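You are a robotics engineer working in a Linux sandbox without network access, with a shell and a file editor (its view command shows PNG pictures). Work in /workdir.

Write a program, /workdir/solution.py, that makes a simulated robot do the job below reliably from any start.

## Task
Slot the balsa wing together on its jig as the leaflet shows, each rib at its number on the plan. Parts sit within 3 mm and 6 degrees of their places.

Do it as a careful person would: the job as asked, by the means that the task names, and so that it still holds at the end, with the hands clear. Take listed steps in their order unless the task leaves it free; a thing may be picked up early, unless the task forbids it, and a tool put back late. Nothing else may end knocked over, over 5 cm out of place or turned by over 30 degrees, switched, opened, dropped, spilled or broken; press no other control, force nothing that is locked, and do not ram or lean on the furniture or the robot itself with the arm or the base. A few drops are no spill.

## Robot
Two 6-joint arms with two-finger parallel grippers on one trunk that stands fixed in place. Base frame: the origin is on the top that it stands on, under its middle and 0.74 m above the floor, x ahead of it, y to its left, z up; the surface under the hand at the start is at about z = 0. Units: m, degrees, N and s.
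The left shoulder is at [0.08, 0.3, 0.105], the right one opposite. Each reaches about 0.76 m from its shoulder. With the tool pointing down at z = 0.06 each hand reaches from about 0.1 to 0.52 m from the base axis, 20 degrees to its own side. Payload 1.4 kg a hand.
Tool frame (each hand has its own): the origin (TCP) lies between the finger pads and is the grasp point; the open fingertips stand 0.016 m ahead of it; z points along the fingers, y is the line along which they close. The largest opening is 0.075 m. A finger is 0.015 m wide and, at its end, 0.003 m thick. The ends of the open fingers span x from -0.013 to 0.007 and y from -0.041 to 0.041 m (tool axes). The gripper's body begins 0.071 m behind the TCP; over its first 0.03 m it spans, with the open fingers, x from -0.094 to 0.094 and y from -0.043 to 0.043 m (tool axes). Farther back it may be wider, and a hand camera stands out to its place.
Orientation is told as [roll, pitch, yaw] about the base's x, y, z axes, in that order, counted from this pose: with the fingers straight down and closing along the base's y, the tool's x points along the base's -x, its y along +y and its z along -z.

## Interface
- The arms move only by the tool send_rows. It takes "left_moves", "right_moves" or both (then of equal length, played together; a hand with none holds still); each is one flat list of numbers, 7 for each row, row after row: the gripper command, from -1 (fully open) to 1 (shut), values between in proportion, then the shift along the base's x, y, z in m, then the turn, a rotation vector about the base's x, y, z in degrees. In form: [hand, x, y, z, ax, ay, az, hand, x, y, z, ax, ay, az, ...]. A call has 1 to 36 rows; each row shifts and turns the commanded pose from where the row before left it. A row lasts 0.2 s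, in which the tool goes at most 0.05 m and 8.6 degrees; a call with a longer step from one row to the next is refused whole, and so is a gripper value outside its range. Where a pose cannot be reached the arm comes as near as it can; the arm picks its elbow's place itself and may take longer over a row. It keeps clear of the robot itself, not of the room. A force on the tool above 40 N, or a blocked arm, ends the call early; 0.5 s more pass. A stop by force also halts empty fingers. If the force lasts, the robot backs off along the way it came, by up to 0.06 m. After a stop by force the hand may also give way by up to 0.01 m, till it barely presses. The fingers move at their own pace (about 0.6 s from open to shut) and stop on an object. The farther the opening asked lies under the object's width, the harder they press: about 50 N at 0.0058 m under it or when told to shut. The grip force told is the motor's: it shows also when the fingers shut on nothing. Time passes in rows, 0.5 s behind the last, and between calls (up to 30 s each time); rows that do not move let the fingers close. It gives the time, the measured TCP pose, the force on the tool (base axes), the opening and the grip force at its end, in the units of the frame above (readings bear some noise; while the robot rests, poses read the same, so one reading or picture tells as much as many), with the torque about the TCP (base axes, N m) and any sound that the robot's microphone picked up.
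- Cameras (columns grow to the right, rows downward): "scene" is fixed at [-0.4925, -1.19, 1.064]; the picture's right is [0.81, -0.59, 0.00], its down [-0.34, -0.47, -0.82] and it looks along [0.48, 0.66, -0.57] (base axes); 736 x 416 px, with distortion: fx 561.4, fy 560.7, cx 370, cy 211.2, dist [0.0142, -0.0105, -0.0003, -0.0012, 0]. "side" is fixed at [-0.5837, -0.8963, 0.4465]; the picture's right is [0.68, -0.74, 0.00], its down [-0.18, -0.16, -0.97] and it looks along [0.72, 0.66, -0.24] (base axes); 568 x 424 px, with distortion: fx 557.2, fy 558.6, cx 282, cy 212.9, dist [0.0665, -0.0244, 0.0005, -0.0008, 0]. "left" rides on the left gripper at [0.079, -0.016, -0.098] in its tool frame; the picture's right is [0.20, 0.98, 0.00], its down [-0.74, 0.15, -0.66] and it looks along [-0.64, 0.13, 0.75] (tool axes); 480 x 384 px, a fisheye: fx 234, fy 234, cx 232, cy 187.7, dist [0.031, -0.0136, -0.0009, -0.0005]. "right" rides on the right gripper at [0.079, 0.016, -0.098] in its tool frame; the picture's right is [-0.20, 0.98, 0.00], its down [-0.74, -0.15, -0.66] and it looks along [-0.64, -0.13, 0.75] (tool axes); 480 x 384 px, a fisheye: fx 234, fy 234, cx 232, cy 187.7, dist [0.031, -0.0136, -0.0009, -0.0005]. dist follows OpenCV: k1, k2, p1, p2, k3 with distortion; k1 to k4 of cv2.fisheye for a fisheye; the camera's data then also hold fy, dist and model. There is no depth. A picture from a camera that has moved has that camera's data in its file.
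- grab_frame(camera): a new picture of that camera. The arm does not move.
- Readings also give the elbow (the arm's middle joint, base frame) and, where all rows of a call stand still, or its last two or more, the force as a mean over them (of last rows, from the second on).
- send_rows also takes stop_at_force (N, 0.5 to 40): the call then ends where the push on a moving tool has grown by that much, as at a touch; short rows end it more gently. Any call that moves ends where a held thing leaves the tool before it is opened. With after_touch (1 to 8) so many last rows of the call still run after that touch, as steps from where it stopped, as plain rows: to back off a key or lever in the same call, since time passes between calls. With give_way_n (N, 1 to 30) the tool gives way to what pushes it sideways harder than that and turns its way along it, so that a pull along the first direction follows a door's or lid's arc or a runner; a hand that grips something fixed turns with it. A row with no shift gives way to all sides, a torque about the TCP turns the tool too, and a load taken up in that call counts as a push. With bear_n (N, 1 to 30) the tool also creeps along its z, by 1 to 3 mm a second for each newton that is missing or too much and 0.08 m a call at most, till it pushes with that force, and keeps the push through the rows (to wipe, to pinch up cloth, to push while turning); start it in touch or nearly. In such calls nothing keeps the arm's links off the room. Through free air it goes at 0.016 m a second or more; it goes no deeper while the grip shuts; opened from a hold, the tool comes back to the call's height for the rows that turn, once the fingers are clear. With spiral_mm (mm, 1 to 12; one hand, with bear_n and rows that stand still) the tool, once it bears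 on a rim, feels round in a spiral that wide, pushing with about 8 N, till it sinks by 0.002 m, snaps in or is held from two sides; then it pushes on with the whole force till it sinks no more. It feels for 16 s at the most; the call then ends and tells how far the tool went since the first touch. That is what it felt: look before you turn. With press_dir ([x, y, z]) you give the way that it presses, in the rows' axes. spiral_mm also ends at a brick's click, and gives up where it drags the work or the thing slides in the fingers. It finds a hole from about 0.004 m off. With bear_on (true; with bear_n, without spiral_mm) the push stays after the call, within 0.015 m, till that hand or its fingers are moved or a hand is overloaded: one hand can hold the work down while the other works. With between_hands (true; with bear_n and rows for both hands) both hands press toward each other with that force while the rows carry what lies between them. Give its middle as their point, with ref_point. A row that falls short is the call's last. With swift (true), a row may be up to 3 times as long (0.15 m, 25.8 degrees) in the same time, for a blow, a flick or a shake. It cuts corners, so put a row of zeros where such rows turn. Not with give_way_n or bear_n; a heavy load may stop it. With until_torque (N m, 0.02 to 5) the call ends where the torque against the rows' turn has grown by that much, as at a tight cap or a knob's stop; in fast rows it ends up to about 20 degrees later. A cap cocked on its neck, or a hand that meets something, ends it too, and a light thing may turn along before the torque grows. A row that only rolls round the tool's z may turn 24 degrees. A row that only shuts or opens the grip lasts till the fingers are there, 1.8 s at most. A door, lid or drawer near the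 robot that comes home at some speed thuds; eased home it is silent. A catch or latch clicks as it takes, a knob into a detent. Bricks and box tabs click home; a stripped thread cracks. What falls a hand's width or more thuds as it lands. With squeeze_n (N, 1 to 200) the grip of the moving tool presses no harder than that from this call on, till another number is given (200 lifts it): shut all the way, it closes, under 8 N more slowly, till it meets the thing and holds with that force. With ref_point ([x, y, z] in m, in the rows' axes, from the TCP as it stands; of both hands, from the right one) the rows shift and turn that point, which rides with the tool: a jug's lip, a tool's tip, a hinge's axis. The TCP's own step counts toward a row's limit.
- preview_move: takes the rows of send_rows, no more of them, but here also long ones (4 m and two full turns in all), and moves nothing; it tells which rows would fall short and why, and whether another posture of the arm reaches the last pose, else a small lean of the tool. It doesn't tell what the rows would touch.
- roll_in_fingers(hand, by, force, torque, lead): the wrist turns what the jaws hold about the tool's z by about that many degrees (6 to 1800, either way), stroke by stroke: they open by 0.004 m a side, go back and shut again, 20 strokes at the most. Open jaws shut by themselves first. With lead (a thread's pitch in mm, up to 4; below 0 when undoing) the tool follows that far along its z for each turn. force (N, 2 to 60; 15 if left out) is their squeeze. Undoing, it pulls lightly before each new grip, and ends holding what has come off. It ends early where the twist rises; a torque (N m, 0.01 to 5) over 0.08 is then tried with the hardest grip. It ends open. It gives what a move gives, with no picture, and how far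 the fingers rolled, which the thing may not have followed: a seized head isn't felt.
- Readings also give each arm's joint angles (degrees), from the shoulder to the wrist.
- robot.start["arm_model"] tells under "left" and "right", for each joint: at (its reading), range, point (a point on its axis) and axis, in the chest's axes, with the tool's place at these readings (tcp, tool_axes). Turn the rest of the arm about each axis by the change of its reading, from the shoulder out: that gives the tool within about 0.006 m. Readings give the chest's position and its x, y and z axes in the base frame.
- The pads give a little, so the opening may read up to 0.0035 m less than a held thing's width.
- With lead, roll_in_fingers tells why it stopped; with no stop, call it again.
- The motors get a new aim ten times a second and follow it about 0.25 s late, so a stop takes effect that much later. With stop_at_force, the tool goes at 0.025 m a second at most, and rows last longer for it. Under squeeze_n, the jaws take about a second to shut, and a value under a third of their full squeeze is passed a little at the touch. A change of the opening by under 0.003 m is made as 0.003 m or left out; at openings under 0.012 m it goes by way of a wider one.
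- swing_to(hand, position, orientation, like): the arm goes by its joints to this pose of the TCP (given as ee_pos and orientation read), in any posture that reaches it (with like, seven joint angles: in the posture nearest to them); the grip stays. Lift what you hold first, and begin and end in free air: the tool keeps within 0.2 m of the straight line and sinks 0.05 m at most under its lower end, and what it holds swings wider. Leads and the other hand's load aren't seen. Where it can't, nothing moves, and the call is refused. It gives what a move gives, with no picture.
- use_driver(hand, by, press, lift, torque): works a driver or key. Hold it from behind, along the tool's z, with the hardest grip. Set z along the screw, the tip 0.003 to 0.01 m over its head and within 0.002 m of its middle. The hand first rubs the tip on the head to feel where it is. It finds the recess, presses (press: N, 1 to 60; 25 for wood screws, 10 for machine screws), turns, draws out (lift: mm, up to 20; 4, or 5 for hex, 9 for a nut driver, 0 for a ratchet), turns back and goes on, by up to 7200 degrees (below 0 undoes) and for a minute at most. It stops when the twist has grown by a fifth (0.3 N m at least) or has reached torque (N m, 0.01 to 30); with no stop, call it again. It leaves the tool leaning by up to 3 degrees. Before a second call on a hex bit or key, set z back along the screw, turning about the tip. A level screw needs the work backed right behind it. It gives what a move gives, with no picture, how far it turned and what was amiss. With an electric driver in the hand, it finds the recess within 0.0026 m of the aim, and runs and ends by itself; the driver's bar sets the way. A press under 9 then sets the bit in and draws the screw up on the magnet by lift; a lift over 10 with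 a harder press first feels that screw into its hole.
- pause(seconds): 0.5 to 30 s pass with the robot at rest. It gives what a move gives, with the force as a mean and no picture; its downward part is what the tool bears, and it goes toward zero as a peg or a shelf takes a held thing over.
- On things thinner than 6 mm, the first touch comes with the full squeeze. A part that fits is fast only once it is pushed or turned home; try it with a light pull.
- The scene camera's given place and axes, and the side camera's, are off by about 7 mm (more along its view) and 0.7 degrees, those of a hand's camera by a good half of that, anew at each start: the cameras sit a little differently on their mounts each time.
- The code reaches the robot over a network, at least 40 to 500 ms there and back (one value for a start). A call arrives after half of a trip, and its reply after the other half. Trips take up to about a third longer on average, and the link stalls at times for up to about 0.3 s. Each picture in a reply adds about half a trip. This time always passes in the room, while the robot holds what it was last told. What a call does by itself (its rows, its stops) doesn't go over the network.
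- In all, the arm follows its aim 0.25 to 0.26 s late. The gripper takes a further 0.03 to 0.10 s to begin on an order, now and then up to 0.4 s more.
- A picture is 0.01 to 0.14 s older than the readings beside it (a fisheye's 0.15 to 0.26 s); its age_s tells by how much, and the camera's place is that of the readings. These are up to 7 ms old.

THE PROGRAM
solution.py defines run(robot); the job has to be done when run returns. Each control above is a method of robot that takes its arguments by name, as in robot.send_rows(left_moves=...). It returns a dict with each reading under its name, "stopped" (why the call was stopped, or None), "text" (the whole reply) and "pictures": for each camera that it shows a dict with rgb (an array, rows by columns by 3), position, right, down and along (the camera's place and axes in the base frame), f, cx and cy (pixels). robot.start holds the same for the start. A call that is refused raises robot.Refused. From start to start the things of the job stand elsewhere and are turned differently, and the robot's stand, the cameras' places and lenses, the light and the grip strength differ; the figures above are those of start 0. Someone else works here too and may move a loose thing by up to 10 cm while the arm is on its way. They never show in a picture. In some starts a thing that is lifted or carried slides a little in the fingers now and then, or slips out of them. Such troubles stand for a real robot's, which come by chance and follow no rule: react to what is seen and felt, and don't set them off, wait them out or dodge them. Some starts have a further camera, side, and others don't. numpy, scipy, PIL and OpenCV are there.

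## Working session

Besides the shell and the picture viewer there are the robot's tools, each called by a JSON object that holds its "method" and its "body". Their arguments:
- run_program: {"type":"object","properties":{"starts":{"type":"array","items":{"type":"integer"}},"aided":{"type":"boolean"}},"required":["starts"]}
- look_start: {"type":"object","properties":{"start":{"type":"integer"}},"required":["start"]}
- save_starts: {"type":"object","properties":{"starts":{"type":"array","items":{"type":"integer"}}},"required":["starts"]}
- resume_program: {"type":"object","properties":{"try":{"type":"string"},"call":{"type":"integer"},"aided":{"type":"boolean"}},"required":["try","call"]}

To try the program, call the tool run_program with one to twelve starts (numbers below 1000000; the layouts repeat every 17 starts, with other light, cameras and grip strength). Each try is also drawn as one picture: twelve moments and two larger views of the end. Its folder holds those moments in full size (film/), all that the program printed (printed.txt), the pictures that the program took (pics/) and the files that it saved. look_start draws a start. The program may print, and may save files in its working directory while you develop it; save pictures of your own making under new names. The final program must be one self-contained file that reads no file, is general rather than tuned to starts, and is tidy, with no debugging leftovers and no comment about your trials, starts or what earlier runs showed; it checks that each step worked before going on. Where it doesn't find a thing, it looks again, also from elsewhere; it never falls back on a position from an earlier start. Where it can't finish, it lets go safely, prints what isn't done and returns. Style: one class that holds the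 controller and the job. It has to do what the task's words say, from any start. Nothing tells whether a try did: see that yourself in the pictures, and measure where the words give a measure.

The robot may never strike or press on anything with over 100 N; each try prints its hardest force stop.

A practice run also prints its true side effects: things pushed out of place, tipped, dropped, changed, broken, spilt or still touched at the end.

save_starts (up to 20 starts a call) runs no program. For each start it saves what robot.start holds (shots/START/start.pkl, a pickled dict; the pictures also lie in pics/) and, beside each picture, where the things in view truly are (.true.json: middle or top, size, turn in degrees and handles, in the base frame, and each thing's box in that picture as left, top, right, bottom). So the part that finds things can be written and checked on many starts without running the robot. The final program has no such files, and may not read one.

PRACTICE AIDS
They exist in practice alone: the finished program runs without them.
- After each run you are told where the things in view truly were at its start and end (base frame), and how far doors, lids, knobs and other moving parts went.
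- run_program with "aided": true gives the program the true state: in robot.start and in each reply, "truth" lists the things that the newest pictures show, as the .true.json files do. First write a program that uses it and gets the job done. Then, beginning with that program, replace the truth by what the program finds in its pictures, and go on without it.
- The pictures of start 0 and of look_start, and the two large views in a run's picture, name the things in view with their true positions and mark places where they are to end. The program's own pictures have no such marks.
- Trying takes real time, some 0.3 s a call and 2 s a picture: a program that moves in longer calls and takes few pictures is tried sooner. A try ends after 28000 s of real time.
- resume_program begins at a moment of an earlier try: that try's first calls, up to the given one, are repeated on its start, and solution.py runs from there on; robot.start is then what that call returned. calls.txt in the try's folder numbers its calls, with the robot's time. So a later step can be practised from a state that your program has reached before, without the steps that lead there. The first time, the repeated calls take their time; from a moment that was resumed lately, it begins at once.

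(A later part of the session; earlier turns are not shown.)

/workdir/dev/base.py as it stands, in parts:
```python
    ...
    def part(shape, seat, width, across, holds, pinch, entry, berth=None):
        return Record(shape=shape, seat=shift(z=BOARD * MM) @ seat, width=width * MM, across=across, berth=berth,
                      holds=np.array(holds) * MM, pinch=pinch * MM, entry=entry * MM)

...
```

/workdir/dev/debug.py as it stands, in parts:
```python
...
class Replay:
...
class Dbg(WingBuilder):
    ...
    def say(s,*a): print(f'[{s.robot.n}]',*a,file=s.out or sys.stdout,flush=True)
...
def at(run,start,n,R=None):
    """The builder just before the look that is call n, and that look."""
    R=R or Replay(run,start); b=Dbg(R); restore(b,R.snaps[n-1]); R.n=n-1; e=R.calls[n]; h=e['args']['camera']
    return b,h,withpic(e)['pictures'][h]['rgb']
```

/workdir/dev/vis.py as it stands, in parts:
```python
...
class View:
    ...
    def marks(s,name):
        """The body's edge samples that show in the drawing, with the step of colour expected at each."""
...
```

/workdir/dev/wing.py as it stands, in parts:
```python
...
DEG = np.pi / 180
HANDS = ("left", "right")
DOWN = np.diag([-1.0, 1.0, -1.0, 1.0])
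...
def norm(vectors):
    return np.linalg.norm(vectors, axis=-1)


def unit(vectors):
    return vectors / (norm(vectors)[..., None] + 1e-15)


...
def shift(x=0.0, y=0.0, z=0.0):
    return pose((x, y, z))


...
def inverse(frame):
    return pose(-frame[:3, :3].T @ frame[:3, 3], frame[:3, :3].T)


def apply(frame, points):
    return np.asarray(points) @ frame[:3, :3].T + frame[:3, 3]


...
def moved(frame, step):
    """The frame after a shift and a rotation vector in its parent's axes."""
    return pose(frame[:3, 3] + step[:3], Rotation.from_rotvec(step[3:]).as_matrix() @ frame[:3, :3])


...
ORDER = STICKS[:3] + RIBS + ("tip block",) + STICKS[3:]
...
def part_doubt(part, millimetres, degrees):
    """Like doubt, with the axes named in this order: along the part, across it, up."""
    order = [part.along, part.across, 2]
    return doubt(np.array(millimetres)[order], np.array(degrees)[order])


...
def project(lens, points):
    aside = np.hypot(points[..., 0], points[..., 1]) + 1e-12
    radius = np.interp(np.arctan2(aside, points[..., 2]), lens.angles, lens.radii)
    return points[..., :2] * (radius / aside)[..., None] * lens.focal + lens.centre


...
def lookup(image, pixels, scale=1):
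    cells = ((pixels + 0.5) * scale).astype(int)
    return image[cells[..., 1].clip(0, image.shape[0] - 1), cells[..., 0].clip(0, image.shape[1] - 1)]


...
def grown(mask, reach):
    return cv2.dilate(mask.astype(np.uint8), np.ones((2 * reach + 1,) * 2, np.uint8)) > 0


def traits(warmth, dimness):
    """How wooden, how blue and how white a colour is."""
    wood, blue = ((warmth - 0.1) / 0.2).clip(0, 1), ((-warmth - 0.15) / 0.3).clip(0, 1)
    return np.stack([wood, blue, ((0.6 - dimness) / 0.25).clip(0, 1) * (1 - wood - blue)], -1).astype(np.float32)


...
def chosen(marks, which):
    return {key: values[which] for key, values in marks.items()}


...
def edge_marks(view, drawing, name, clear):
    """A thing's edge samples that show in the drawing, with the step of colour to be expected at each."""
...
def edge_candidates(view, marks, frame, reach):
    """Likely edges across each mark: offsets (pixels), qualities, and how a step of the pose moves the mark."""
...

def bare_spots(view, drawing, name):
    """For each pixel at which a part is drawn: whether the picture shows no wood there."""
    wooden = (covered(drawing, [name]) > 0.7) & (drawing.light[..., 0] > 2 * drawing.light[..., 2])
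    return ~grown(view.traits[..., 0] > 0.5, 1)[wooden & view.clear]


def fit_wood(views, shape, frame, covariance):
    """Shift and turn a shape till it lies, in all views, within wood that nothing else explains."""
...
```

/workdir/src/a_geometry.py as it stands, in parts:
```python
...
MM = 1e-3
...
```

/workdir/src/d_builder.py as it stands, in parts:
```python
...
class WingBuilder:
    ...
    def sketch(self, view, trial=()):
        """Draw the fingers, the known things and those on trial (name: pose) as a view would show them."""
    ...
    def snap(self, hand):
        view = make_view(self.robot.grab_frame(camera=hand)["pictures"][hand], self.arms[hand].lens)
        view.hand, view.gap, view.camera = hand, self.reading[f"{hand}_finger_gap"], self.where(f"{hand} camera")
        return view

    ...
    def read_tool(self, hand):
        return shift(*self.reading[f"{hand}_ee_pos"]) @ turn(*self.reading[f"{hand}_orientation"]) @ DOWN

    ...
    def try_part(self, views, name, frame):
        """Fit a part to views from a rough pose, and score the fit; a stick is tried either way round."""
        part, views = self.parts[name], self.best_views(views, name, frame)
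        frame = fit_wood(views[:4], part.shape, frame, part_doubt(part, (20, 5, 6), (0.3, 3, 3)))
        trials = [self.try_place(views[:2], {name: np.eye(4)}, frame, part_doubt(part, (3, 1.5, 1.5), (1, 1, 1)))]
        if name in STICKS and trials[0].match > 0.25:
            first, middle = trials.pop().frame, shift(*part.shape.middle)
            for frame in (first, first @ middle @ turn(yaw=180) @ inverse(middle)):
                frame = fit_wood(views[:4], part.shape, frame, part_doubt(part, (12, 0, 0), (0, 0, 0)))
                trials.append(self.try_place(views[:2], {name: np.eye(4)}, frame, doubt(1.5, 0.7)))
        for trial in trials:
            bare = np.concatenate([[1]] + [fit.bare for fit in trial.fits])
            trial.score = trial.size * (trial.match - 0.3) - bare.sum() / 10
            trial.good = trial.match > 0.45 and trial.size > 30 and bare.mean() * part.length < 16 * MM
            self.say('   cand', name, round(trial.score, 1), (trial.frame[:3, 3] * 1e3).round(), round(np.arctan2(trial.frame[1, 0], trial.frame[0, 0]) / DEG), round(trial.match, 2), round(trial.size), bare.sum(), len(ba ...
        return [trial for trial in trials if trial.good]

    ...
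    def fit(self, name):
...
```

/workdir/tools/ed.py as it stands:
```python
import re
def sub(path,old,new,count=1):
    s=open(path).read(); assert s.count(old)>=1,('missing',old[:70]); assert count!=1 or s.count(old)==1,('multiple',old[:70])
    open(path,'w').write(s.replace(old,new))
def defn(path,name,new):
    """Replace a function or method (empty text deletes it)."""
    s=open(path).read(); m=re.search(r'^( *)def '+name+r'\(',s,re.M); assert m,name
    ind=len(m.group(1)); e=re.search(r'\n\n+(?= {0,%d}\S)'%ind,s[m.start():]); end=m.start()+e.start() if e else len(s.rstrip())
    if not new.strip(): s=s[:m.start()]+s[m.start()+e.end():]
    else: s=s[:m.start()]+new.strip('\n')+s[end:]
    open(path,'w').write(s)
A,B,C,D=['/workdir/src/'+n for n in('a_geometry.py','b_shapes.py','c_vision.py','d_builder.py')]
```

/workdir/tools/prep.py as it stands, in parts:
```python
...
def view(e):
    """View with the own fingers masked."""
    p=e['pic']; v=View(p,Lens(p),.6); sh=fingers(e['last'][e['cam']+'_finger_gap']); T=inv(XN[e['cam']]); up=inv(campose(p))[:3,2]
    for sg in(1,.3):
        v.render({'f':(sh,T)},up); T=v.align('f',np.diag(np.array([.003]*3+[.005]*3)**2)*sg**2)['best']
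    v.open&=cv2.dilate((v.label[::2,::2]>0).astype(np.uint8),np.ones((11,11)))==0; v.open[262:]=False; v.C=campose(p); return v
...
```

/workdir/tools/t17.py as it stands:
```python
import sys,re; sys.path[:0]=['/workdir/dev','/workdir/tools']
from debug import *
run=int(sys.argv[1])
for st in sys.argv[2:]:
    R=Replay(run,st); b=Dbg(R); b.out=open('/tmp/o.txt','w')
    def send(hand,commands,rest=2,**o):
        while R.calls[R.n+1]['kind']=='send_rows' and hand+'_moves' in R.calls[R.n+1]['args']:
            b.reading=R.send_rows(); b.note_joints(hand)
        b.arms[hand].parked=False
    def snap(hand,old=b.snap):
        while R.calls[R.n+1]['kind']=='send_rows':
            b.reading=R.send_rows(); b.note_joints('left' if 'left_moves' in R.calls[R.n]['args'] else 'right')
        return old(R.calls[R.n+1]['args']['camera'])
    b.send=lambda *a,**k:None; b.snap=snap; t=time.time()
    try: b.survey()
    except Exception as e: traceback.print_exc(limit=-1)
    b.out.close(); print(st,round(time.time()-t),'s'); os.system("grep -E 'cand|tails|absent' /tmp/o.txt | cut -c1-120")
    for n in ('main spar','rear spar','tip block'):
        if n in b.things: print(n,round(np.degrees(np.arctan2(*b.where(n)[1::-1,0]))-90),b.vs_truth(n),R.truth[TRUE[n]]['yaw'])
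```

View /workdir/v/m.png

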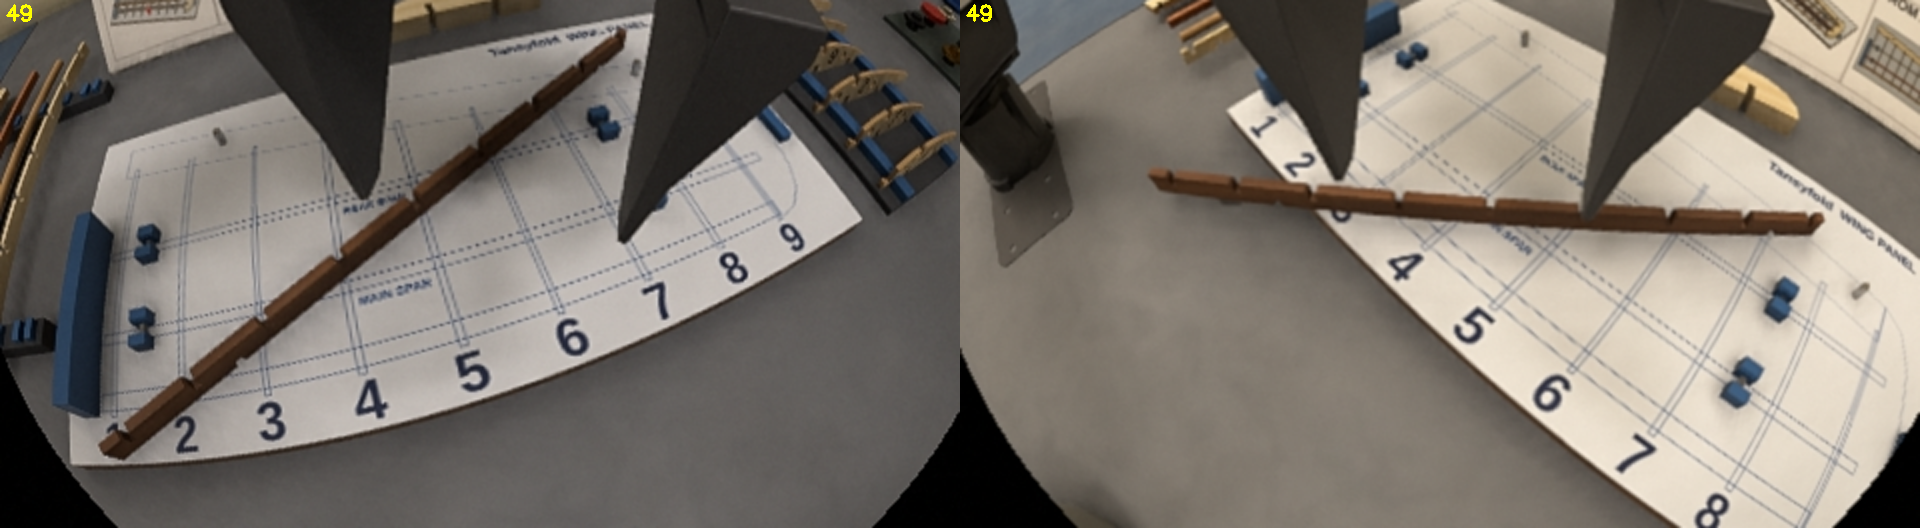

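```bash
cd /workdir && python - <<'E'
import sys; sys.path.insert(0,'/workdir/tools')
from ed import *
sub(C,'''def bare_spots(''','''def cross_edge_scores(view, marks, frame, slides):
    """How well a stick's ends and notches agree with the picture after each of these slides along its length."""
    crosswise = marks and chosen(marks, abs(unit(marks["along"])[:, 1]) < 0.9)
    if not marks or not len(crosswise["size"]):
        return np.zeros(len(slides))
    found = [edge_candidates(view, crosswise, frame @ shift(y=slide), 1) for slide in slides]
    return np.array([(quality / (1 + offsets ** 2)).max(1) @ crosswise["size"] for offsets, quality, _ in found])


def bare_spots(''')
sub(D,'''                frame = fit_wood(views[:4], part.shape, frame, part_doubt(part, (12, 0, 0), (0, 0, 0)))
''','''                scores = sum(cross_edge_scores(view, edge_marks(view, self.sketch(view, {name: frame}), name, view.clear),
                                               inverse(view.camera) @ frame, slides) for view in views[:2])
                self.say('   cand slide', slides[scores.argmax()] / MM, scores.max().round(1), np.median(scores).round(1))
                frame = frame @ shift(y=slides[scores.argmax()])
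''')
sub(D,'first, middle = trials.pop().frame, shift(*part.shape.middle)','first, middle, slides = trials.pop().frame, shift(*part.shape.middle), np.arange(-28, 29) * MM')
E
./mk; python tools/t17.py 11 7 0 | grep -v "tip block"
```

```text
[40] tails [5 2 7 0 4 8 1 6 3] [ 0.07  0.02 -0.36  0.37  0.25 -0.45  0.43 -0.01  0.23]
[40] absent []
[45] absent ['main spar']
[47]    cand slide 0.0 46.9 7.7
[47]    cand slide -7.0 52.1 7.6
[47]    cand main spar 164.1 [295.  94.  12.] 29 0.74 380 37 3996
[47]    cand main spar 180.2 [295.  94.  12.] -151 0.77 383 1 3985
[47]    cand slide 10.0 41.1 8.5
[47]    cand slide -17.0 35.4 8.8
[47]    cand main spar 186.2 [295.  94.  12.] -151 0.79 382 1 3978
[47]    cand main spar 168.5 [295.  94.  12.] 29 0.75 381 36 3981
[47]    cand slide 12.0 42.0 7.4
[47]    cand slide -19.0 37.6 8.5
[47]    cand main spar 146.0 [295.  94.  12.] -151 0.75 328 1 3408
[47]    cand main spar 125.6 [295.  94.  12.] 29 0.7 316 1 3261
[47]    cand slide 0.0 36.8 7.1
[47]    cand slide -7.0 43.5 6.1
[47]    cand main spar 132.0 [295.  94.  12.] 29 0.71 325 1 3286
[47]    cand main spar 147.4 [295.  94.  12.] -151 0.75 330 1 3409
[47]    cand slide 0.0 48.1 7.5
[47]    cand slide -7.0 51.9 7.4
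[47]    cand main spar 164.1 [295.  94.  12.] 29 0.74 380 37 3986
[47]    cand main spar 179.6 [295.  94.  12.] -151 0.77 382 1 3990
[49]    cand slide 12.0 22.1 8.6
[49]    cand slide 21.0 21.2 9.4
[49]    cand main spar 222.6 [295.  94.  12.] -151 0.77 474 1 5725
[49]    cand main spar 180.7 [276. 129.  12.] 29 0.72 473 171 5762
[40] tails [5 2 7 0 4 8 1 6 3] [-0.21 -0.44  0.38 -0.25 -0.15  0.16 -0.28  0.25  0.03]
[40] absent []
[45] absent ['main spar']
[47]    cand slide 0.0 18.3 12.1
[47]    cand slide 0.0 18.9 10.8
[47]    cand main spar 43.8 [271.  18.   5.] 37 0.47 275 32 2529
[47]    cand main spar 201.9 [274.  10.  12.] -143 0.78 422 1 3529
[47]    cand slide 13.0 31.5 11.4
[47]    cand slide 19.0 30.3 11.9
[47]    cand main spar 227.6 [274.  10.  12.] -144 0.78 475 1 4347
[47]    cand main spar 175.2 [250.  42.  12.] 36 0.72 465 193 4336
[47]    cand slide 26.0 27.4 11.6
[47]    cand slide 6.0 28.7 10.5
[47]    cand main spar 174.7 [250.  42.  12.] 36 0.72 465 193 4337
[47]    cand main spar 227.3 [274.  10.  12.] -144 0.78 473 1 4350
[47]    cand slide 9.0 27.5 14.4
[47]    cand slide -17.0 22.2 15.2
[47]    cand main spar 200.7 [274.  10.  12.] -143 0.78 422 1 3521
[47]    cand main spar 171.9 [274.  10.  12.] 37 0.73 416 74 3554
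[47]    cand slide 10.0 27.3 14.0
[47]    cand slide -17.0 22.4 14.7
[47]    cand main spar 200.6 [274.  10.  12.] -143 0.78 422 1 3521
[47]    cand main spar 174.0 [274.  10.  12.] 37 0.73 418 73 3558
[49]    cand slide 0.0 67.8 15.4
[49]    cand slide -7.0 54.5 14.8
[49]    cand main spar 232.6 [274.  10.  12.] -144 0.75 518 1 5563
[49]    cand main spar 203.4 [274.  10.  12.] 36 0.7 516 44 5528
7 40 s
main spar -241 [-2.59  0.97 -0.05] 118.0
rear spar 1 [-7.74  2.82 -0.31] 0.0
0 39 s
main spar -234 [10.63 -9.25  0.5 ] 129.0
rear spar -2 [ 19.22 -14.22  -0.24] 0.0
```

```bash
cd /workdir && python - <<'E'
import sys; sys.path.insert(0,'/workdir/tools')
from ed import *
defn(C,'cross_edge_scores','''
def slide_scores(view, marks, frame, slides):
    """How well a stick's ends and notches agree with the picture after each of these slides along its length."""
    scores = np.zeros(len(slides))
    crosswise = marks and chosen(marks, abs(unit(marks["along"])[:, 1]) < 0.9)
    bare = view.clear & ~grown(view.traits[..., 0] > 0.5, 2)
    for index, slide in enumerate(slides if marks and len(crosswise["size"]) else ()):
        slid = frame @ shift(y=slide)
        offsets, quality, _ = edge_candidates(view, crosswise, slid, 1)
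        scores[index] = ((quality / (1 + offsets ** 2)).max(1) @ crosswise["size"]
                         - lookup(bare, project(view.lens, apply(slid, marks["point"]))) @ marks["size"] / 2)
    return scores
''')
sub(D,'''cross_edge_scores(view, edge_marks(view, self.sketch(view, {name: frame}), name, view.clear),
                                               inverse''','''slide_scores(view, edge_marks(view, self.sketch(view, {name: frame}), name, view.clear),
                                          inverse''')
sub(D,'np.arange(-28, 29)','np.arange(-48, 49)')
sub(D,'- bare.sum() / 10','- bare.sum() / 5')
E
./mk; python tools/t17.py 11 7 | grep -E "^\[49|^main|^7"; sed -i 's/os.system("grep -E .cand|tails|absent/os.system("grep -E \x27tails|absent/' tools/t17.py
cat > tools/t18.py <<'E'
# dry run of the handling code with an ideal robot and no vision
import sys,re; sys.path[:0]=['/workdir/dev','/workdir/tools']
from debug import *
run,st,n=int(sys.argv[1]),sys.argv[2],int(sys.argv[3])
R=Replay(run,st); b,h,_=at(0,0,n,R); b.out=open('/tmp/o.txt','w')
class Fake:
    Refused=ValueError; n=0; truth={}; rows=0
    def __init__(s): s.cmd={h:b.arms[h].command.copy() for h in HANDS}; s.r=dict(b.reading); s.r['text']=''; s.far=0
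    def dump(s,e): pass
    def send_rows(s,**a):
        s.n+=1
        for h in HANDS:
            for r in np.array(a.get(h+'_moves',[])).reshape(-1,7):
                assert norm(r[1:4])<=.05 and norm(r[4:])<=8.6 and abs(r[0])<=1,r
                s.cmd[h]=moved(s.cmd[h],r[1:]*np.repeat([1,DEG],3)); s.rows+=1
                s.r[h+'_finger_gap']=(1-r[0])/2*.075 if r[0]<1 else b.parts[s.name].width-.0005
            s.r[h+'_ee_pos']=s.cmd[h][:3,3]; s.r[h+'_orientation']=Rotation.from_matrix((s.cmd[h]@DOWN)[:3,:3]).as_euler('xyz',degrees=True)
        return dict(s.r)
b.robot=F=Fake(); b.watch=lambda *a:None; b.troubles=(RuntimeError,)
for name in ORDER:
    F.name=name; t=time.process_time(); n0,r0=F.n,F.rows
    b.fit(name); print(name,F.n-n0,F.rows-r0,round(time.process_time()-t,1),end='; ')
b.out.close(); os.system("echo; grep -E 'plan|TROU' /tmp/o.txt")
E
python tools/t18.py 11 7 54
```

```text
[49]    cand slide 12.0 21.5 3.1
[49]    cand slide -19.0 18.4 2.1
[49]    cand main spar 222.5 [295.  94.  12.] -151 0.77 474 1 5725
[49]    cand main spar 198.1 [295.  94.  12.] 29 0.73 474 21 5660
7 34 s
main spar -241 [-2.59  0.97 -0.05] 118.0Traceback (most recent call last):
  File "/workdir/tools/t18.py", line 5, in <module>
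    R=Replay(run,st); b,h,_=at(0,0,n,R); b.out=open('/tmp/o.txt','w')
                            ~~^^^^^^^^^
  File "/workdir/dev/debug.py", line 111, in at
    R=R or Replay(run,start); b=Dbg(R); restore(b,R.snaps[n-1]); R.n=n-1; e=R.calls[n]; h=e['args']['camera']
                                                  ~~~~~~~^^^^^
KeyError: 53
```

```bash
cd /workdir && python tools/t18.py 11 7 $(grep look runs/011_start7/dbg.txt | awk '{n=substr($1,2)+0; if(n>50){print n; exit}}')
```

```text
main spar 22 143 0.7; rear spar 22 152 0.6; trailing edge 22 166 0.6; rib 1 45 355 1.1; rib 2 23 178 0.5; rib 3 24 193 0.6; rib 4 23 159 0.7; rib 5 24 201 0.7; rib 6 24 203 0.7; rib 7 24 201 0.5; rib 8 24 201 0.4; rib 9 24 201 0.5; tip block 44 367 1.3; Traceback (most recent call last):
  File "/workdir/tools/t18.py", line 22, in <module>
    b.fit(name); print(name,F.n-n0,F.rows-r0,round(time.process_time()-t,1),end='; ')
    ~~~~~^^^^^^
  File "/workdir/dev/wing.py", line 1447, in fit
    raise LookupError(f"the {name} doesn't go into its seat")
LookupError: the dowel doesn't go into its seat
```

```bash
cd /workdir && grep -E 'plan|TROU' /tmp/o.txt | head -24 | cut -c1-140; grep -E "state dowel" /tmp/o.txt | head -3
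```

```text
[0] plan main spar left grip 4 0.0 direct 0.0 None
[22] plan rear spar left grip 4 0.0 direct 0.0 None
[44] plan trailing edge left grip 4 0.0 direct 0.0 None
[66] plan rib 1 right grip 13 0.0 direct 5.5 (array([237.55,   3.66,  12.  ]), -89)
[87] plan rib 1 left grip 4 0.0 direct 0.0 None
[111] plan rib 2 left grip 1 2.2 direct 2.2 None
[134] plan rib 3 right grip 15 2.0 direct 2.0 None
[158] plan rib 4 right grip 15 1.5 direct 1.5 None
[181] plan rib 5 right grip 3 0.3 direct 0.3 None
[205] plan rib 6 right grip 4 0.2 direct 0.2 None
[229] plan rib 7 right grip 4 0.0 direct 0.0 None
[253] plan rib 8 right grip 4 0.0 direct 0.0 None
[277] plan rib 9 right grip 4 0.0 direct 0.0 None
[301] plan tip block left grip 33 1.1 direct 11.4 (array([446.11, -49.73,   0.  ]), 91)
[322] plan tip block right grip 9 0.4 direct 0.4 None
[345] plan dowel left grip 4 0.0 direct 0.0 None
[369] plan dowel right grip 12 0.7 direct 0.7 None
[393] plan dowel left grip 3 0.7 direct 0.7 None
[417] plan dowel right grip 12 0.7 direct 0.7 None
[441] plan dowel left grip 3 0.7 direct 0.7 None
[465] plan dowel right grip 12 0.7 direct 0.7 None
[489] plan dowel left grip 3 0.7 direct 0.7 None
[513] plan dowel right grip 12 0.7 direct 0.7 None
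[537] plan dowel left grip 3 0.7 direct 0.7 None
[345] state dowel [145.95 295.84  -3.23   0.04  -0.1   90.04] 501.7 365.8 truth None
[369] state dowel [-0.   0.  -3.5 -0.  -0.  -0. ] 3.5 3.5 truth None
[393] state dowel [ 0.   0.  -3.5  0.  -0.  -0. ] 3.5 3.5 truth None
```

{"method": "run_program", "body": {"starts": [0,2,3,5,7,11,13,16], "aided": true}}

```text
start 0: the program ran to its end; ended at 2463 s after 1301 calls; force stops 1, the hardest at 41 N; side effects: none; picture: runs/012_start0/film.png
truly, at the start (base frame, m): number one rib middle [0.388, -0.329, 0.018], turned 180.0 degrees; number two rib middle [0.289, -0.326, 0.018], turned -180.0 degrees; number three rib middle [0.454, -0.324, 0.018], turned 180.0 degrees; number four rib middle [0.223, -0.322, 0.018], turned -180.0 degrees; number five rib middle [0.355, -0.32, 0.018], turned -180.0 degrees; number six rib middle [0.487, -0.317, 0.018], turned -180.0 degrees; number seven rib middle [0.256, -0.315, 0.018], turned -180.0 degrees; number eight rib middle [0.421, -0.313, 0.018], turned -180.0 degrees; number nine rib middle [0.322, -0.311, 0.018], turned -180.0 degrees; main spar middle [0.261, 0.022, 0.019], turned 129.0 degrees; rear spar middle [0.381, 0.254, 0.018], turned 0.0 degrees; trailing edge strip middle [0.38, 0.372, 0.016], turned 6.0 degrees; leading edge dowel middle [0.383, 0.286, 0.016], turned 0.0 degrees; top spar middle [0.383, 0.32, 0.016], turned 0.0 degrees; wing tip block middle [0.452, -0.018, 0.008], turned 9.0 degrees; black gear middle [0.343, -0.51, 0.019], turned -90.0 degrees
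truly, at the end (base frame, m): number one rib middle [0.305, 0.15, 0.024], turned -90.0 degrees; number two rib middle [0.303, 0.11, 0.024], turned -90.0 degrees; number three rib middle [0.3, 0.07, 0.024], turned -90.0 degrees; number four rib middle [0.298, 0.03, 0.024], turned -90.0 degrees; number five rib middle [0.295, -0.01, 0.024], turned -90.0 degrees; number six rib middle [0.293, -0.05, 0.024], turned -90.0 degrees; number seven rib middle [0.291, -0.09, 0.024], turned -90.0 degrees; number eight rib middle [0.288, -0.13, 0.024], turned -90.0 degrees; number nine rib middle [0.286, -0.17, 0.024], turned -90.0 degrees; main spar middle [0.271, -0.013, 0.019], turned -90.0 degrees; rear spar middle [0.317, -0.013, 0.018], turned -90.0 degrees; trailing edge strip middle [0.364, -0.007, 0.016], turned -90.0 degrees; leading edge dowel middle [0.447, 0.113, 0.004], turned 90.0 degrees; top spar middle [0.383, 0.32, 0.016], turned 0.0 degrees; wing tip block middle [0.295, -0.189, 0.02], turned -89.0 degrees; ball bearing middle [0.233, -0.51, 0.017], turned -90.0 degrees
the left arm stopped: stopped in row 12 (left hand): the force on the tool passed its limit at 41 N (the readings are from after the stop); the commanded pose is now the measured one
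the fingers haven't got the dowel
the fingers haven't got the dowel
the dowel isn't where it was
Traceback (most recent call last):
  File "/workdir/dev/debug.py", line 105, in go
    try: (job or cls.run)(b)
         ~~~~~~~~~~~~~~~~^^^
  File "/workdir/dev/wing.py", line 1452, in run
    self.fit(name)
    ~~~~~~~~^^^^^^
  File "/workdir/dev/wing.py", line 1447, in fit
    raise LookupError(f"the {name} doesn't go into its seat")
LookupError: the dowel doesn't go into its seat
calls 1301 sim 2462.4 cpu 226 wall 2730

start 2: the program ran to its end; ended at 915 s after 341 calls; force stops 0; side effects: none; picture: runs/012_start2/film.png
truly, at the start (base frame, m): number one rib middle [0.388, -0.229, 0.018], turned 180.0 degrees; number two rib middle [0.289, -0.226, 0.018], turned -180.0 degrees; number three rib middle [0.454, -0.224, 0.018], turned 180.0 degrees; number four rib middle [0.223, -0.222, 0.018], turned -180.0 degrees; number five rib middle [0.355, -0.22, 0.018], turned -180.0 degrees; number six rib middle [0.487, -0.217, 0.018], turned -180.0 degrees; number seven rib middle [0.256, -0.215, 0.018], turned -180.0 degrees; number eight rib middle [0.421, -0.213, 0.018], turned -180.0 degrees; number nine rib middle [0.322, -0.211, 0.018], turned -180.0 degrees; main spar middle [0.24, 0.111, 0.019], turned -156.0 degrees; rear spar middle [0.381, 0.354, 0.018], turned 0.0 degrees; trailing edge strip middle [0.38, 0.472, 0.016], turned 6.0 degrees; leading edge dowel middle [0.383, 0.386, 0.016], turned 0.0 degrees; top spar middle [0.383, 0.42, 0.016], turned 0.0 degrees; wing tip block middle [0.6, -0.244, 0.008], turned 171.0 degrees; black gear middle [0.343, -0.41, 0.019], turned -90.0 degrees
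truly, at the end (base frame, m): number one rib middle [0.388, -0.229, 0.018], turned 180.0 degrees; number two rib middle [0.289, -0.226, 0.018], turned -180.0 degrees; number three rib middle [0.454, -0.224, 0.018], turned 180.0 degrees; number four rib middle [0.223, -0.222, 0.018], turned -180.0 degrees; number five rib middle [0.355, -0.22, 0.018], turned -180.0 degrees; number six rib middle [0.487, -0.217, 0.018], turned -180.0 degrees; number seven rib middle [0.256, -0.215, 0.018], turned -180.0 degrees; number eight rib middle [0.421, -0.213, 0.018], turned -180.0 degrees; number nine rib middle [0.322, -0.211, 0.018], turned -180.0 degrees; main spar middle [0.24, 0.111, 0.019], turned -156.0 degrees; rear spar middle [0.381, 0.354, 0.018], turned 0.0 degrees; trailing edge strip middle [0.38, 0.472, 0.016], turned 6.0 degrees; leading edge dowel middle [0.383, 0.386, 0.016], turned 0.0 degrees; top spar middle [0.383, 0.42, 0.016], turned 0.0 degrees; wing tip block middle [0.6, -0.244, 0.008], turned 171.0 degrees; output gear middle [0.288, -0.46, 0.026], turned -90.0 degrees
the main spar isn't where it was
the main spar isn't where it was
the main spar isn't where it was
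the main spar isn't where it was
the main spar isn't where it was
the main spar isn't where it was
the main spar isn't where it was
the main spar isn't where it was
the main spar isn't where it was
the main spar isn't where it was
Traceback (most recent call last):
  File "/workdir/dev/debug.py", line 105, in go
    try: (job or cls.run)(b)
         ~~~~~~~~~~~~~~~~^^^
  File "/workdir/dev/wing.py", line 1452, in run
    self.fit(name)
    ~~~~~~~~^^^^^^
  File "/workdir/dev/wing.py", line 1447, in fit
    raise LookupError(f"the {name} doesn't go into its seat")
LookupError: the main spar doesn't go into its seat
calls 341 sim 915.4 cpu 175 wall 849

start 3: the program ran to its end; ended at 1419 s after 716 calls; force stops 0; side effects: none; picture: runs/012_start3/film.png
truly, at the start (base frame, m): number one rib middle [0.388, -0.329, 0.018], turned 180.0 degrees; number two rib middle [0.289, -0.326, 0.018], turned -180.0 degrees; number three rib middle [0.454, -0.324, 0.018], turned 180.0 degrees; number four rib middle [0.223, -0.322, 0.018], turned -180.0 degrees; number five rib middle [0.355, -0.32, 0.018], turned -180.0 degrees; number six rib middle [0.487, -0.317, 0.018], turned -180.0 degrees; number seven rib middle [0.256, -0.315, 0.018], turned -180.0 degrees; number eight rib middle [0.421, -0.313, 0.018], turned -180.0 degrees; number nine rib middle [0.322, -0.311, 0.018], turned -180.0 degrees; main spar middle [0.381, 0.222, 0.019], turned 0.0 degrees; rear spar middle [0.381, 0.254, 0.018], turned 0.0 degrees; trailing edge strip middle [0.38, 0.372, 0.016], turned 6.0 degrees; leading edge dowel middle [0.383, 0.286, 0.016], turned 0.0 degrees; top spar middle [0.383, 0.32, 0.016], turned 0.0 degrees; wing tip block middle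 [0.452, -0.12, 0.008], turned 4.0 degrees; black gear middle [0.343, -0.51, 0.019], turned -90.0 degrees
truly, at the end (base frame, m): number one rib middle [0.305, 0.15, 0.024], turned -90.0 degrees; number two rib middle [0.303, 0.11, 0.024], turned -90.0 degrees; number three rib middle [0.301, 0.07, 0.024], turned -90.0 degrees; number four rib middle [0.298, 0.03, 0.024], turned -90.0 degrees; number five rib middle [0.296, -0.01, 0.024], turned -90.0 degrees; number six rib middle [0.294, -0.05, 0.024], turned -90.0 degrees; number seven rib middle [0.292, -0.09, 0.024], turned -89.0 degrees; number eight rib middle [0.289, -0.13, 0.024], turned -89.0 degrees; number nine rib middle [0.287, -0.17, 0.024], turned -89.0 degrees; main spar middle [0.271, -0.014, 0.019], turned -90.0 degrees; rear spar middle [0.317, -0.013, 0.018], turned -90.0 degrees; trailing edge strip middle [0.365, -0.007, 0.016], turned -90.0 degrees; leading edge dowel middle [0.24, -0.007, 0.02], turned -90.0 degrees; top spar middle [0.383, 0.32, 0.016], turned 0.0 degrees; wing tip block middle [0.296, -0.189, 0.02], turned -89.0 degrees; black gear middle [0.343, -0.51, 0.019], turned -90.0 degrees
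the dowel isn't where it was
Traceback (most recent call last):
  File "/workdir/dev/debug.py", line 105, in go
    try: (job or cls.run)(b)
         ~~~~~~~~~~~~~~~~^^^
  File "/workdir/dev/wing.py", line 1452, in run
    self.fit(name)
    ~~~~~~~~^^^^^^
  File "/workdir/dev/wing.py", line 1432, in fit
    self.find(name)
    ~~~~~~~~~^^^^^^
  File "/workdir/dev/wing.py", line 1188, in find
    raise LookupError(f"the {name} isn't to be seen")
LookupError: the dowel isn't to be seen
calls 716 sim 1418.9 cpu 124 wall 1529

start 5: the program ran to its end; ended at 1095 s after 544 calls; force stops 0; side effects: none; picture: runs/012_start5/film.png
truly, at the start (base frame, m): number one rib middle [0.388, -0.329, 0.018], turned 180.0 degrees; number two rib middle [0.289, -0.326, 0.018], turned -180.0 degrees; number three rib middle [0.454, -0.324, 0.018], turned 180.0 degrees; number four rib middle [0.223, -0.322, 0.018], turned -180.0 degrees; number five rib middle [0.355, -0.32, 0.018], turned -180.0 degrees; number six rib middle [0.487, -0.317, 0.018], turned -180.0 degrees; number seven rib middle [0.256, -0.315, 0.018], turned -180.0 degrees; number eight rib middle [0.421, -0.313, 0.018], turned -180.0 degrees; number nine rib middle [0.322, -0.311, 0.018], turned -180.0 degrees; main spar middle [0.201, 0.088, 0.018], turned -35.0 degrees; rear spar middle [0.383, 0.239, 0.018], turned 1.0 degrees; trailing edge strip middle [0.38, 0.372, 0.016], turned 6.0 degrees; leading edge dowel middle [0.383, 0.286, 0.016], turned 0.0 degrees; top spar middle [0.383, 0.32, 0.016], turned 0.0 degrees; wing tip block middle [0.456, -0.147, 0.008], turned -14.0 degrees; black gear middle [0.343, -0.51, 0.019], turned -90.0 degrees
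truly, at the end (base frame, m): number one rib middle [0.305, 0.15, 0.024], turned -90.0 degrees; number two rib middle [0.302, 0.11, 0.028], turned -91.0 degrees; number three rib middle [0.454, -0.324, 0.018], turned 180.0 degrees; number four rib middle [0.223, -0.322, 0.018], turned -180.0 degrees; number five rib middle [0.355, -0.32, 0.018], turned -180.0 degrees; number six rib middle [0.487, -0.317, 0.018], turned -180.0 degrees; number seven rib middle [0.256, -0.315, 0.018], turned -180.0 degrees; number eight rib middle [0.421, -0.313, 0.018], turned -180.0 degrees; number nine rib middle [0.322, -0.311, 0.018], turned -180.0 degrees; main spar middle [0.271, -0.013, 0.019], turned -90.0 degrees; rear spar middle [0.317, -0.014, 0.018], turned -90.0 degrees; trailing edge strip middle [0.365, -0.007, 0.016], turned -90.0 degrees; leading edge dowel middle [0.383, 0.286, 0.016], turned 0.0 degrees; top spar middle [0.383, 0.32, 0.016], turned 0.0 degrees; wing tip block middle [0.456, -0.147, 0.008], turned -14.0 degrees; black gear middle [0.343, -0.51, 0.019], turned -90.0 degrees
the rib 1 isn't where it was
the rib 2 isn't where it was
Traceback (most recent call last):
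  File "/workdir/dev/debug.py", line 105, in go
    try: (job or cls.run)(b)
         ~~~~~~~~~~~~~~~~^^^
  File "/workdir/dev/wing.py", line 1452, in run
    self.fit(name)
    ~~~~~~~~^^^^^^
  File "/workdir/dev/wing.py", line 1432, in fit
    self.find(name)
    ~~~~~~~~~^^^^^^
  File "/workdir/dev/wing.py", line 1188, in find
    raise LookupError(f"the {name} isn't to be seen")
LookupError: the rib 2 isn't to be seen
calls 544 sim 1095.3 cpu 131 wall 1129

start 7: the program ran to its end; ended at 651 s after 311 calls; force stops 0; side effects: none; picture: runs/012_start7/film.png
truly, at the start (base frame, m): number one rib middle [0.388, -0.229, 0.018], turned 180.0 degrees; number two rib middle [0.289, -0.226, 0.018], turned -180.0 degrees; number three rib middle [0.454, -0.224, 0.018], turned 180.0 degrees; number four rib middle [0.223, -0.222, 0.018], turned -180.0 degrees; number five rib middle [0.355, -0.22, 0.018], turned -180.0 degrees; number six rib middle [0.487, -0.217, 0.018], turned -180.0 degrees; number seven rib middle [0.256, -0.215, 0.018], turned -180.0 degrees; number eight rib middle [0.421, -0.213, 0.018], turned -180.0 degrees; number nine rib middle [0.322, -0.211, 0.018], turned -180.0 degrees; main spar middle [0.296, 0.096, 0.019], turned 118.0 degrees; rear spar middle [0.381, 0.354, 0.018], turned 0.0 degrees; trailing edge strip middle [0.38, 0.472, 0.016], turned 6.0 degrees; leading edge dowel middle [0.383, 0.386, 0.016], turned 0.0 degrees; top spar middle [0.383, 0.42, 0.016], turned 0.0 degrees; wing tip block middle [0.465, 0.028, 0.008], turned 3.0 degrees; black gear middle [0.343, -0.41, 0.019], turned -90.0 degrees
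truly, at the end (base frame, m): number one rib middle [0.238, -0.031, 0.024], turned 180.0 degrees; number two rib middle [0.289, -0.226, 0.018], turned -180.0 degrees; number three rib middle [0.454, -0.224, 0.018], turned 180.0 degrees; number four rib middle [0.223, -0.222, 0.018], turned -180.0 degrees; number five rib middle [0.355, -0.22, 0.018], turned -180.0 degrees; number six rib middle [0.487, -0.217, 0.018], turned -180.0 degrees; number seven rib middle [0.256, -0.215, 0.018], turned -180.0 degrees; number eight rib middle [0.421, -0.213, 0.018], turned -180.0 degrees; number nine rib middle [0.322, -0.211, 0.018], turned -180.0 degrees; main spar middle [0.271, 0.087, 0.019], turned -90.0 degrees; rear spar middle [0.317, 0.086, 0.018], turned -90.0 degrees; trailing edge strip middle [0.365, 0.093, 0.016], turned -90.0 degrees; leading edge dowel middle [0.383, 0.386, 0.016], turned 0.0 degrees; top spar middle [0.383, 0.42, 0.016], turned 0.0 degrees; wing tip block middle [0.465, 0.028, 0.008], turned 3.0 degrees; black gear middle [0.343, -0.41, 0.019], turned -90.0 degrees
the rib 1 isn't where it was
Traceback (most recent call last):
  File "/workdir/dev/debug.py", line 105, in go
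    try: (job or cls.run)(b)
         ~~~~~~~~~~~~~~~~^^^
  File "/workdir/dev/wing.py", line 1452, in run
    self.fit(name)
    ~~~~~~~~^^^^^^
  File "/workdir/dev/wing.py", line 1432, in fit
    self.find(name)
    ~~~~~~~~~^^^^^^
  File "/workdir/dev/wing.py", line 1188, in find
    raise LookupError(f"the {name} isn't to be seen")
LookupError: the rib 1 isn't to be seen
calls 311 sim 650.5 cpu 83 wall 635

start 11: the program ran to its end; ended at 1400 s after 694 calls; force stops 0; side effects: none; picture: runs/012_start11/film.png
truly, at the start (base frame, m): number one rib middle [0.388, -0.329, 0.018], turned 180.0 degrees; number two rib middle [0.289, -0.326, 0.018], turned -180.0 degrees; number three rib middle [0.454, -0.324, 0.018], turned 180.0 degrees; number four rib middle [0.223, -0.322, 0.018], turned -180.0 degrees; number five rib middle [0.355, -0.32, 0.018], turned -180.0 degrees; number six rib middle [0.487, -0.317, 0.018], turned -180.0 degrees; number seven rib middle [0.256, -0.315, 0.018], turned -180.0 degrees; number eight rib middle [0.421, -0.313, 0.018], turned -180.0 degrees; number nine rib middle [0.322, -0.311, 0.018], turned -180.0 degrees; main spar middle [0.381, 0.222, 0.019], turned 0.0 degrees; rear spar middle [0.381, 0.254, 0.018], turned 0.0 degrees; trailing edge strip middle [0.38, 0.372, 0.016], turned 6.0 degrees; leading edge dowel middle [0.383, 0.286, 0.016], turned 0.0 degrees; top spar middle [0.383, 0.32, 0.016], turned 0.0 degrees; wing tip block middle [0.451, -0.07, 0.008], turned 160.0 degrees; black gear middle [0.343, -0.51, 0.019], turned -90.0 degrees
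truly, at the end (base frame, m): number one rib middle [0.304, 0.151, 0.024], turned -90.0 degrees; number two rib middle [0.3, 0.112, 0.039], turned -87.0 degrees; number three rib middle [0.454, -0.324, 0.018], turned 180.0 degrees; number four rib middle [0.223, -0.322, 0.018], turned -180.0 degrees; number five rib middle [0.355, -0.32, 0.018], turned -180.0 degrees; number six rib middle [0.487, -0.317, 0.018], turned -180.0 degrees; number seven rib middle [0.256, -0.315, 0.018], turned -180.0 degrees; number eight rib middle [0.421, -0.313, 0.018], turned -180.0 degrees; number nine rib middle [0.322, -0.311, 0.018], turned -180.0 degrees; main spar middle [0.271, -0.013, 0.019], turned -90.0 degrees; rear spar middle [0.249, 0.004, 0.027], turned -124.0 degrees; trailing edge strip middle [0.365, -0.007, 0.016], turned -90.0 degrees; leading edge dowel middle [0.383, 0.286, 0.016], turned 0.0 degrees; top spar middle [0.383, 0.32, 0.016], turned 0.0 degrees; wing tip block middle [0.451, -0.07, 0.008], turned 160.0 degrees; black gear middle [0.343, -0.51, 0.019], turned -90.0 degrees
the rib 2 isn't where it was
Traceback (most recent call last):
  File "/workdir/dev/debug.py", line 105, in go
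    try: (job or cls.run)(b)
         ~~~~~~~~~~~~~~~~^^^
  File "/workdir/dev/wing.py", line 1452, in run
    self.fit(name)
    ~~~~~~~~^^^^^^
  File "/workdir/dev/wing.py", line 1432, in fit
    self.find(name)
    ~~~~~~~~~^^^^^^
  File "/workdir/dev/wing.py", line 1188, in find
    raise LookupError(f"the {name} isn't to be seen")
LookupError: the rib 2 isn't to be seen
calls 694 sim 1399.2 cpu 95 wall 1488

start 13: the program ran to its end; ended at 901 s after 402 calls; force stops 0; side effects: none; picture: runs/012_start13/film.png
truly, at the start (base frame, m): number one rib middle [0.388, -0.229, 0.018], turned 180.0 degrees; number two rib middle [0.289, -0.226, 0.018], turned -180.0 degrees; number three rib middle [0.454, -0.224, 0.018], turned 180.0 degrees; number four rib middle [0.223, -0.222, 0.018], turned -180.0 degrees; number five rib middle [0.355, -0.22, 0.018], turned -180.0 degrees; number six rib middle [0.487, -0.217, 0.018], turned -180.0 degrees; number seven rib middle [0.256, -0.215, 0.018], turned -180.0 degrees; number eight rib middle [0.421, -0.213, 0.018], turned -180.0 degrees; number nine rib middle [0.322, -0.211, 0.018], turned -180.0 degrees; main spar middle [0.327, 0.186, 0.019], turned -159.0 degrees; rear spar middle [0.381, 0.354, 0.018], turned 0.0 degrees; trailing edge strip middle [0.38, 0.472, 0.016], turned 6.0 degrees; leading edge dowel middle [0.383, 0.386, 0.016], turned 0.0 degrees; top spar middle [0.383, 0.42, 0.016], turned 0.0 degrees; wing tip block middle [0.458, 0.028, 0.008], turned -171.0 degrees; black gear middle [0.343, -0.41, 0.019], turned -90.0 degrees
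truly, at the end (base frame, m): number one rib middle [0.238, -0.031, 0.024], turned 180.0 degrees; number two rib middle [0.289, -0.226, 0.018], turned -180.0 degrees; number three rib middle [0.454, -0.224, 0.018], turned 180.0 degrees; number four rib middle [0.223, -0.222, 0.018], turned -180.0 degrees; number five rib middle [0.355, -0.22, 0.018], turned -180.0 degrees; number six rib middle [0.487, -0.217, 0.018], turned -180.0 degrees; number seven rib middle [0.256, -0.215, 0.018], turned -180.0 degrees; number eight rib middle [0.421, -0.213, 0.018], turned -180.0 degrees; number nine rib middle [0.322, -0.211, 0.018], turned -180.0 degrees; main spar middle [0.271, 0.087, 0.019], turned -90.0 degrees; rear spar middle [0.317, 0.087, 0.018], turned -90.0 degrees; trailing edge strip middle [0.365, 0.093, 0.016], turned -90.0 degrees; leading edge dowel middle [0.383, 0.386, 0.016], turned 0.0 degrees; top spar middle [0.383, 0.42, 0.016], turned 0.0 degrees; wing tip block middle [0.458, 0.028, 0.008], turned -171.0 degrees; black gear middle [0.343, -0.41, 0.019], turned -90.0 degrees
the rib 1 isn't where it was
the rib 1 isn't where it was
the rib 1 isn't where it was
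the rib 1 isn't where it was
Traceback (most recent call last):
  File "/workdir/dev/debug.py", line 105, in go
    try: (job or cls.run)(b)
         ~~~~~~~~~~~~~~~~^^^
  File "/workdir/dev/wing.py", line 1452, in run
    self.fit(name)
    ~~~~~~~~^^^^^^
  File "/workdir/dev/wing.py", line 1432, in fit
    self.find(name)
    ~~~~~~~~~^^^^^^
  File "/workdir/dev/wing.py", line 1188, in find
    raise LookupError(f"the {name} isn't to be seen")
LookupError: the rib 1 isn't to be seen
calls 402 sim 900.3 cpu 111 wall 815

start 16: the program ran to its end; ended at 1171 s after 579 calls; force stops 0; side effects: none; picture: runs/012_start16/film.png
truly, at the start (base frame, m): number one rib middle [0.388, -0.229, 0.018], turned 180.0 degrees; number two rib middle [0.289, -0.226, 0.018], turned -180.0 degrees; number three rib middle [0.454, -0.224, 0.018], turned 180.0 degrees; number four rib middle [0.223, -0.222, 0.018], turned -180.0 degrees; number five rib middle [0.355, -0.22, 0.018], turned -180.0 degrees; number six rib middle [0.487, -0.217, 0.018], turned -180.0 degrees; number seven rib middle [0.256, -0.215, 0.018], turned -180.0 degrees; number eight rib middle [0.421, -0.213, 0.018], turned -180.0 degrees; number nine rib middle [0.322, -0.211, 0.018], turned -180.0 degrees; main spar middle [0.244, 0.065, 0.019], turned -131.0 degrees; rear spar middle [0.384, 0.341, 0.018], turned 1.0 degrees; trailing edge strip middle [0.38, 0.472, 0.016], turned 6.0 degrees; leading edge dowel middle [0.383, 0.386, 0.016], turned 0.0 degrees; top spar middle [0.383, 0.42, 0.016], turned 0.0 degrees; wing tip block middle [0.428, -0.057, 0.008], turned 179.0 degrees; black gear middle [0.343, -0.41, 0.019], turned -90.0 degrees
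truly, at the end (base frame, m): number one rib middle [0.237, -0.031, 0.024], turned -180.0 degrees; number two rib middle [0.289, -0.226, 0.018], turned -180.0 degrees; number three rib middle [0.454, -0.224, 0.018], turned 180.0 degrees; number four rib middle [0.223, -0.222, 0.018], turned -180.0 degrees; number five rib middle [0.355, -0.22, 0.018], turned -180.0 degrees; number six rib middle [0.487, -0.217, 0.018], turned -180.0 degrees; number seven rib middle [0.256, -0.215, 0.018], turned -180.0 degrees; number eight rib middle [0.421, -0.213, 0.018], turned -180.0 degrees; number nine rib middle [0.322, -0.211, 0.018], turned -180.0 degrees; main spar middle [0.271, 0.086, 0.019], turned -90.0 degrees; rear spar middle [0.317, 0.087, 0.018], turned -90.0 degrees; trailing edge strip middle [0.364, 0.093, 0.016], turned -90.0 degrees; leading edge dowel middle [0.383, 0.386, 0.016], turned 0.0 degrees; top spar middle [0.383, 0.42, 0.016], turned 0.0 degrees; wing tip block middle [0.428, -0.057, 0.008], turned 179.0 degrees; ball bearing middle [0.233, -0.41, 0.017], turned -90.0 degrees
the rib 1 isn't where it was
the rib 1 isn't where it was
the rib 1 isn't where it was
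the rib 1 isn't where it was
the rib 1 isn't where it was
the rib 1 isn't where it was
the rib 1 isn't where it was
the rib 1 isn't where it was
the rib 1 isn't where it was
Traceback (most recent call last):
  File "/workdir/dev/debug.py", line 105, in go
    try: (job or cls.run)(b)
         ~~~~~~~~~~~~~~~~^^^
  File "/workdir/dev/wing.py", line 1452, in run
    self.fit(name)
    ~~~~~~~~^^^^^^
  File "/workdir/dev/wing.py", line 1447, in fit
    raise LookupError(f"the {name} doesn't go into its seat")
LookupError: the rib 1 doesn't go into its seat
calls 579 sim 1170.5 cpu 152 wall 1083
```

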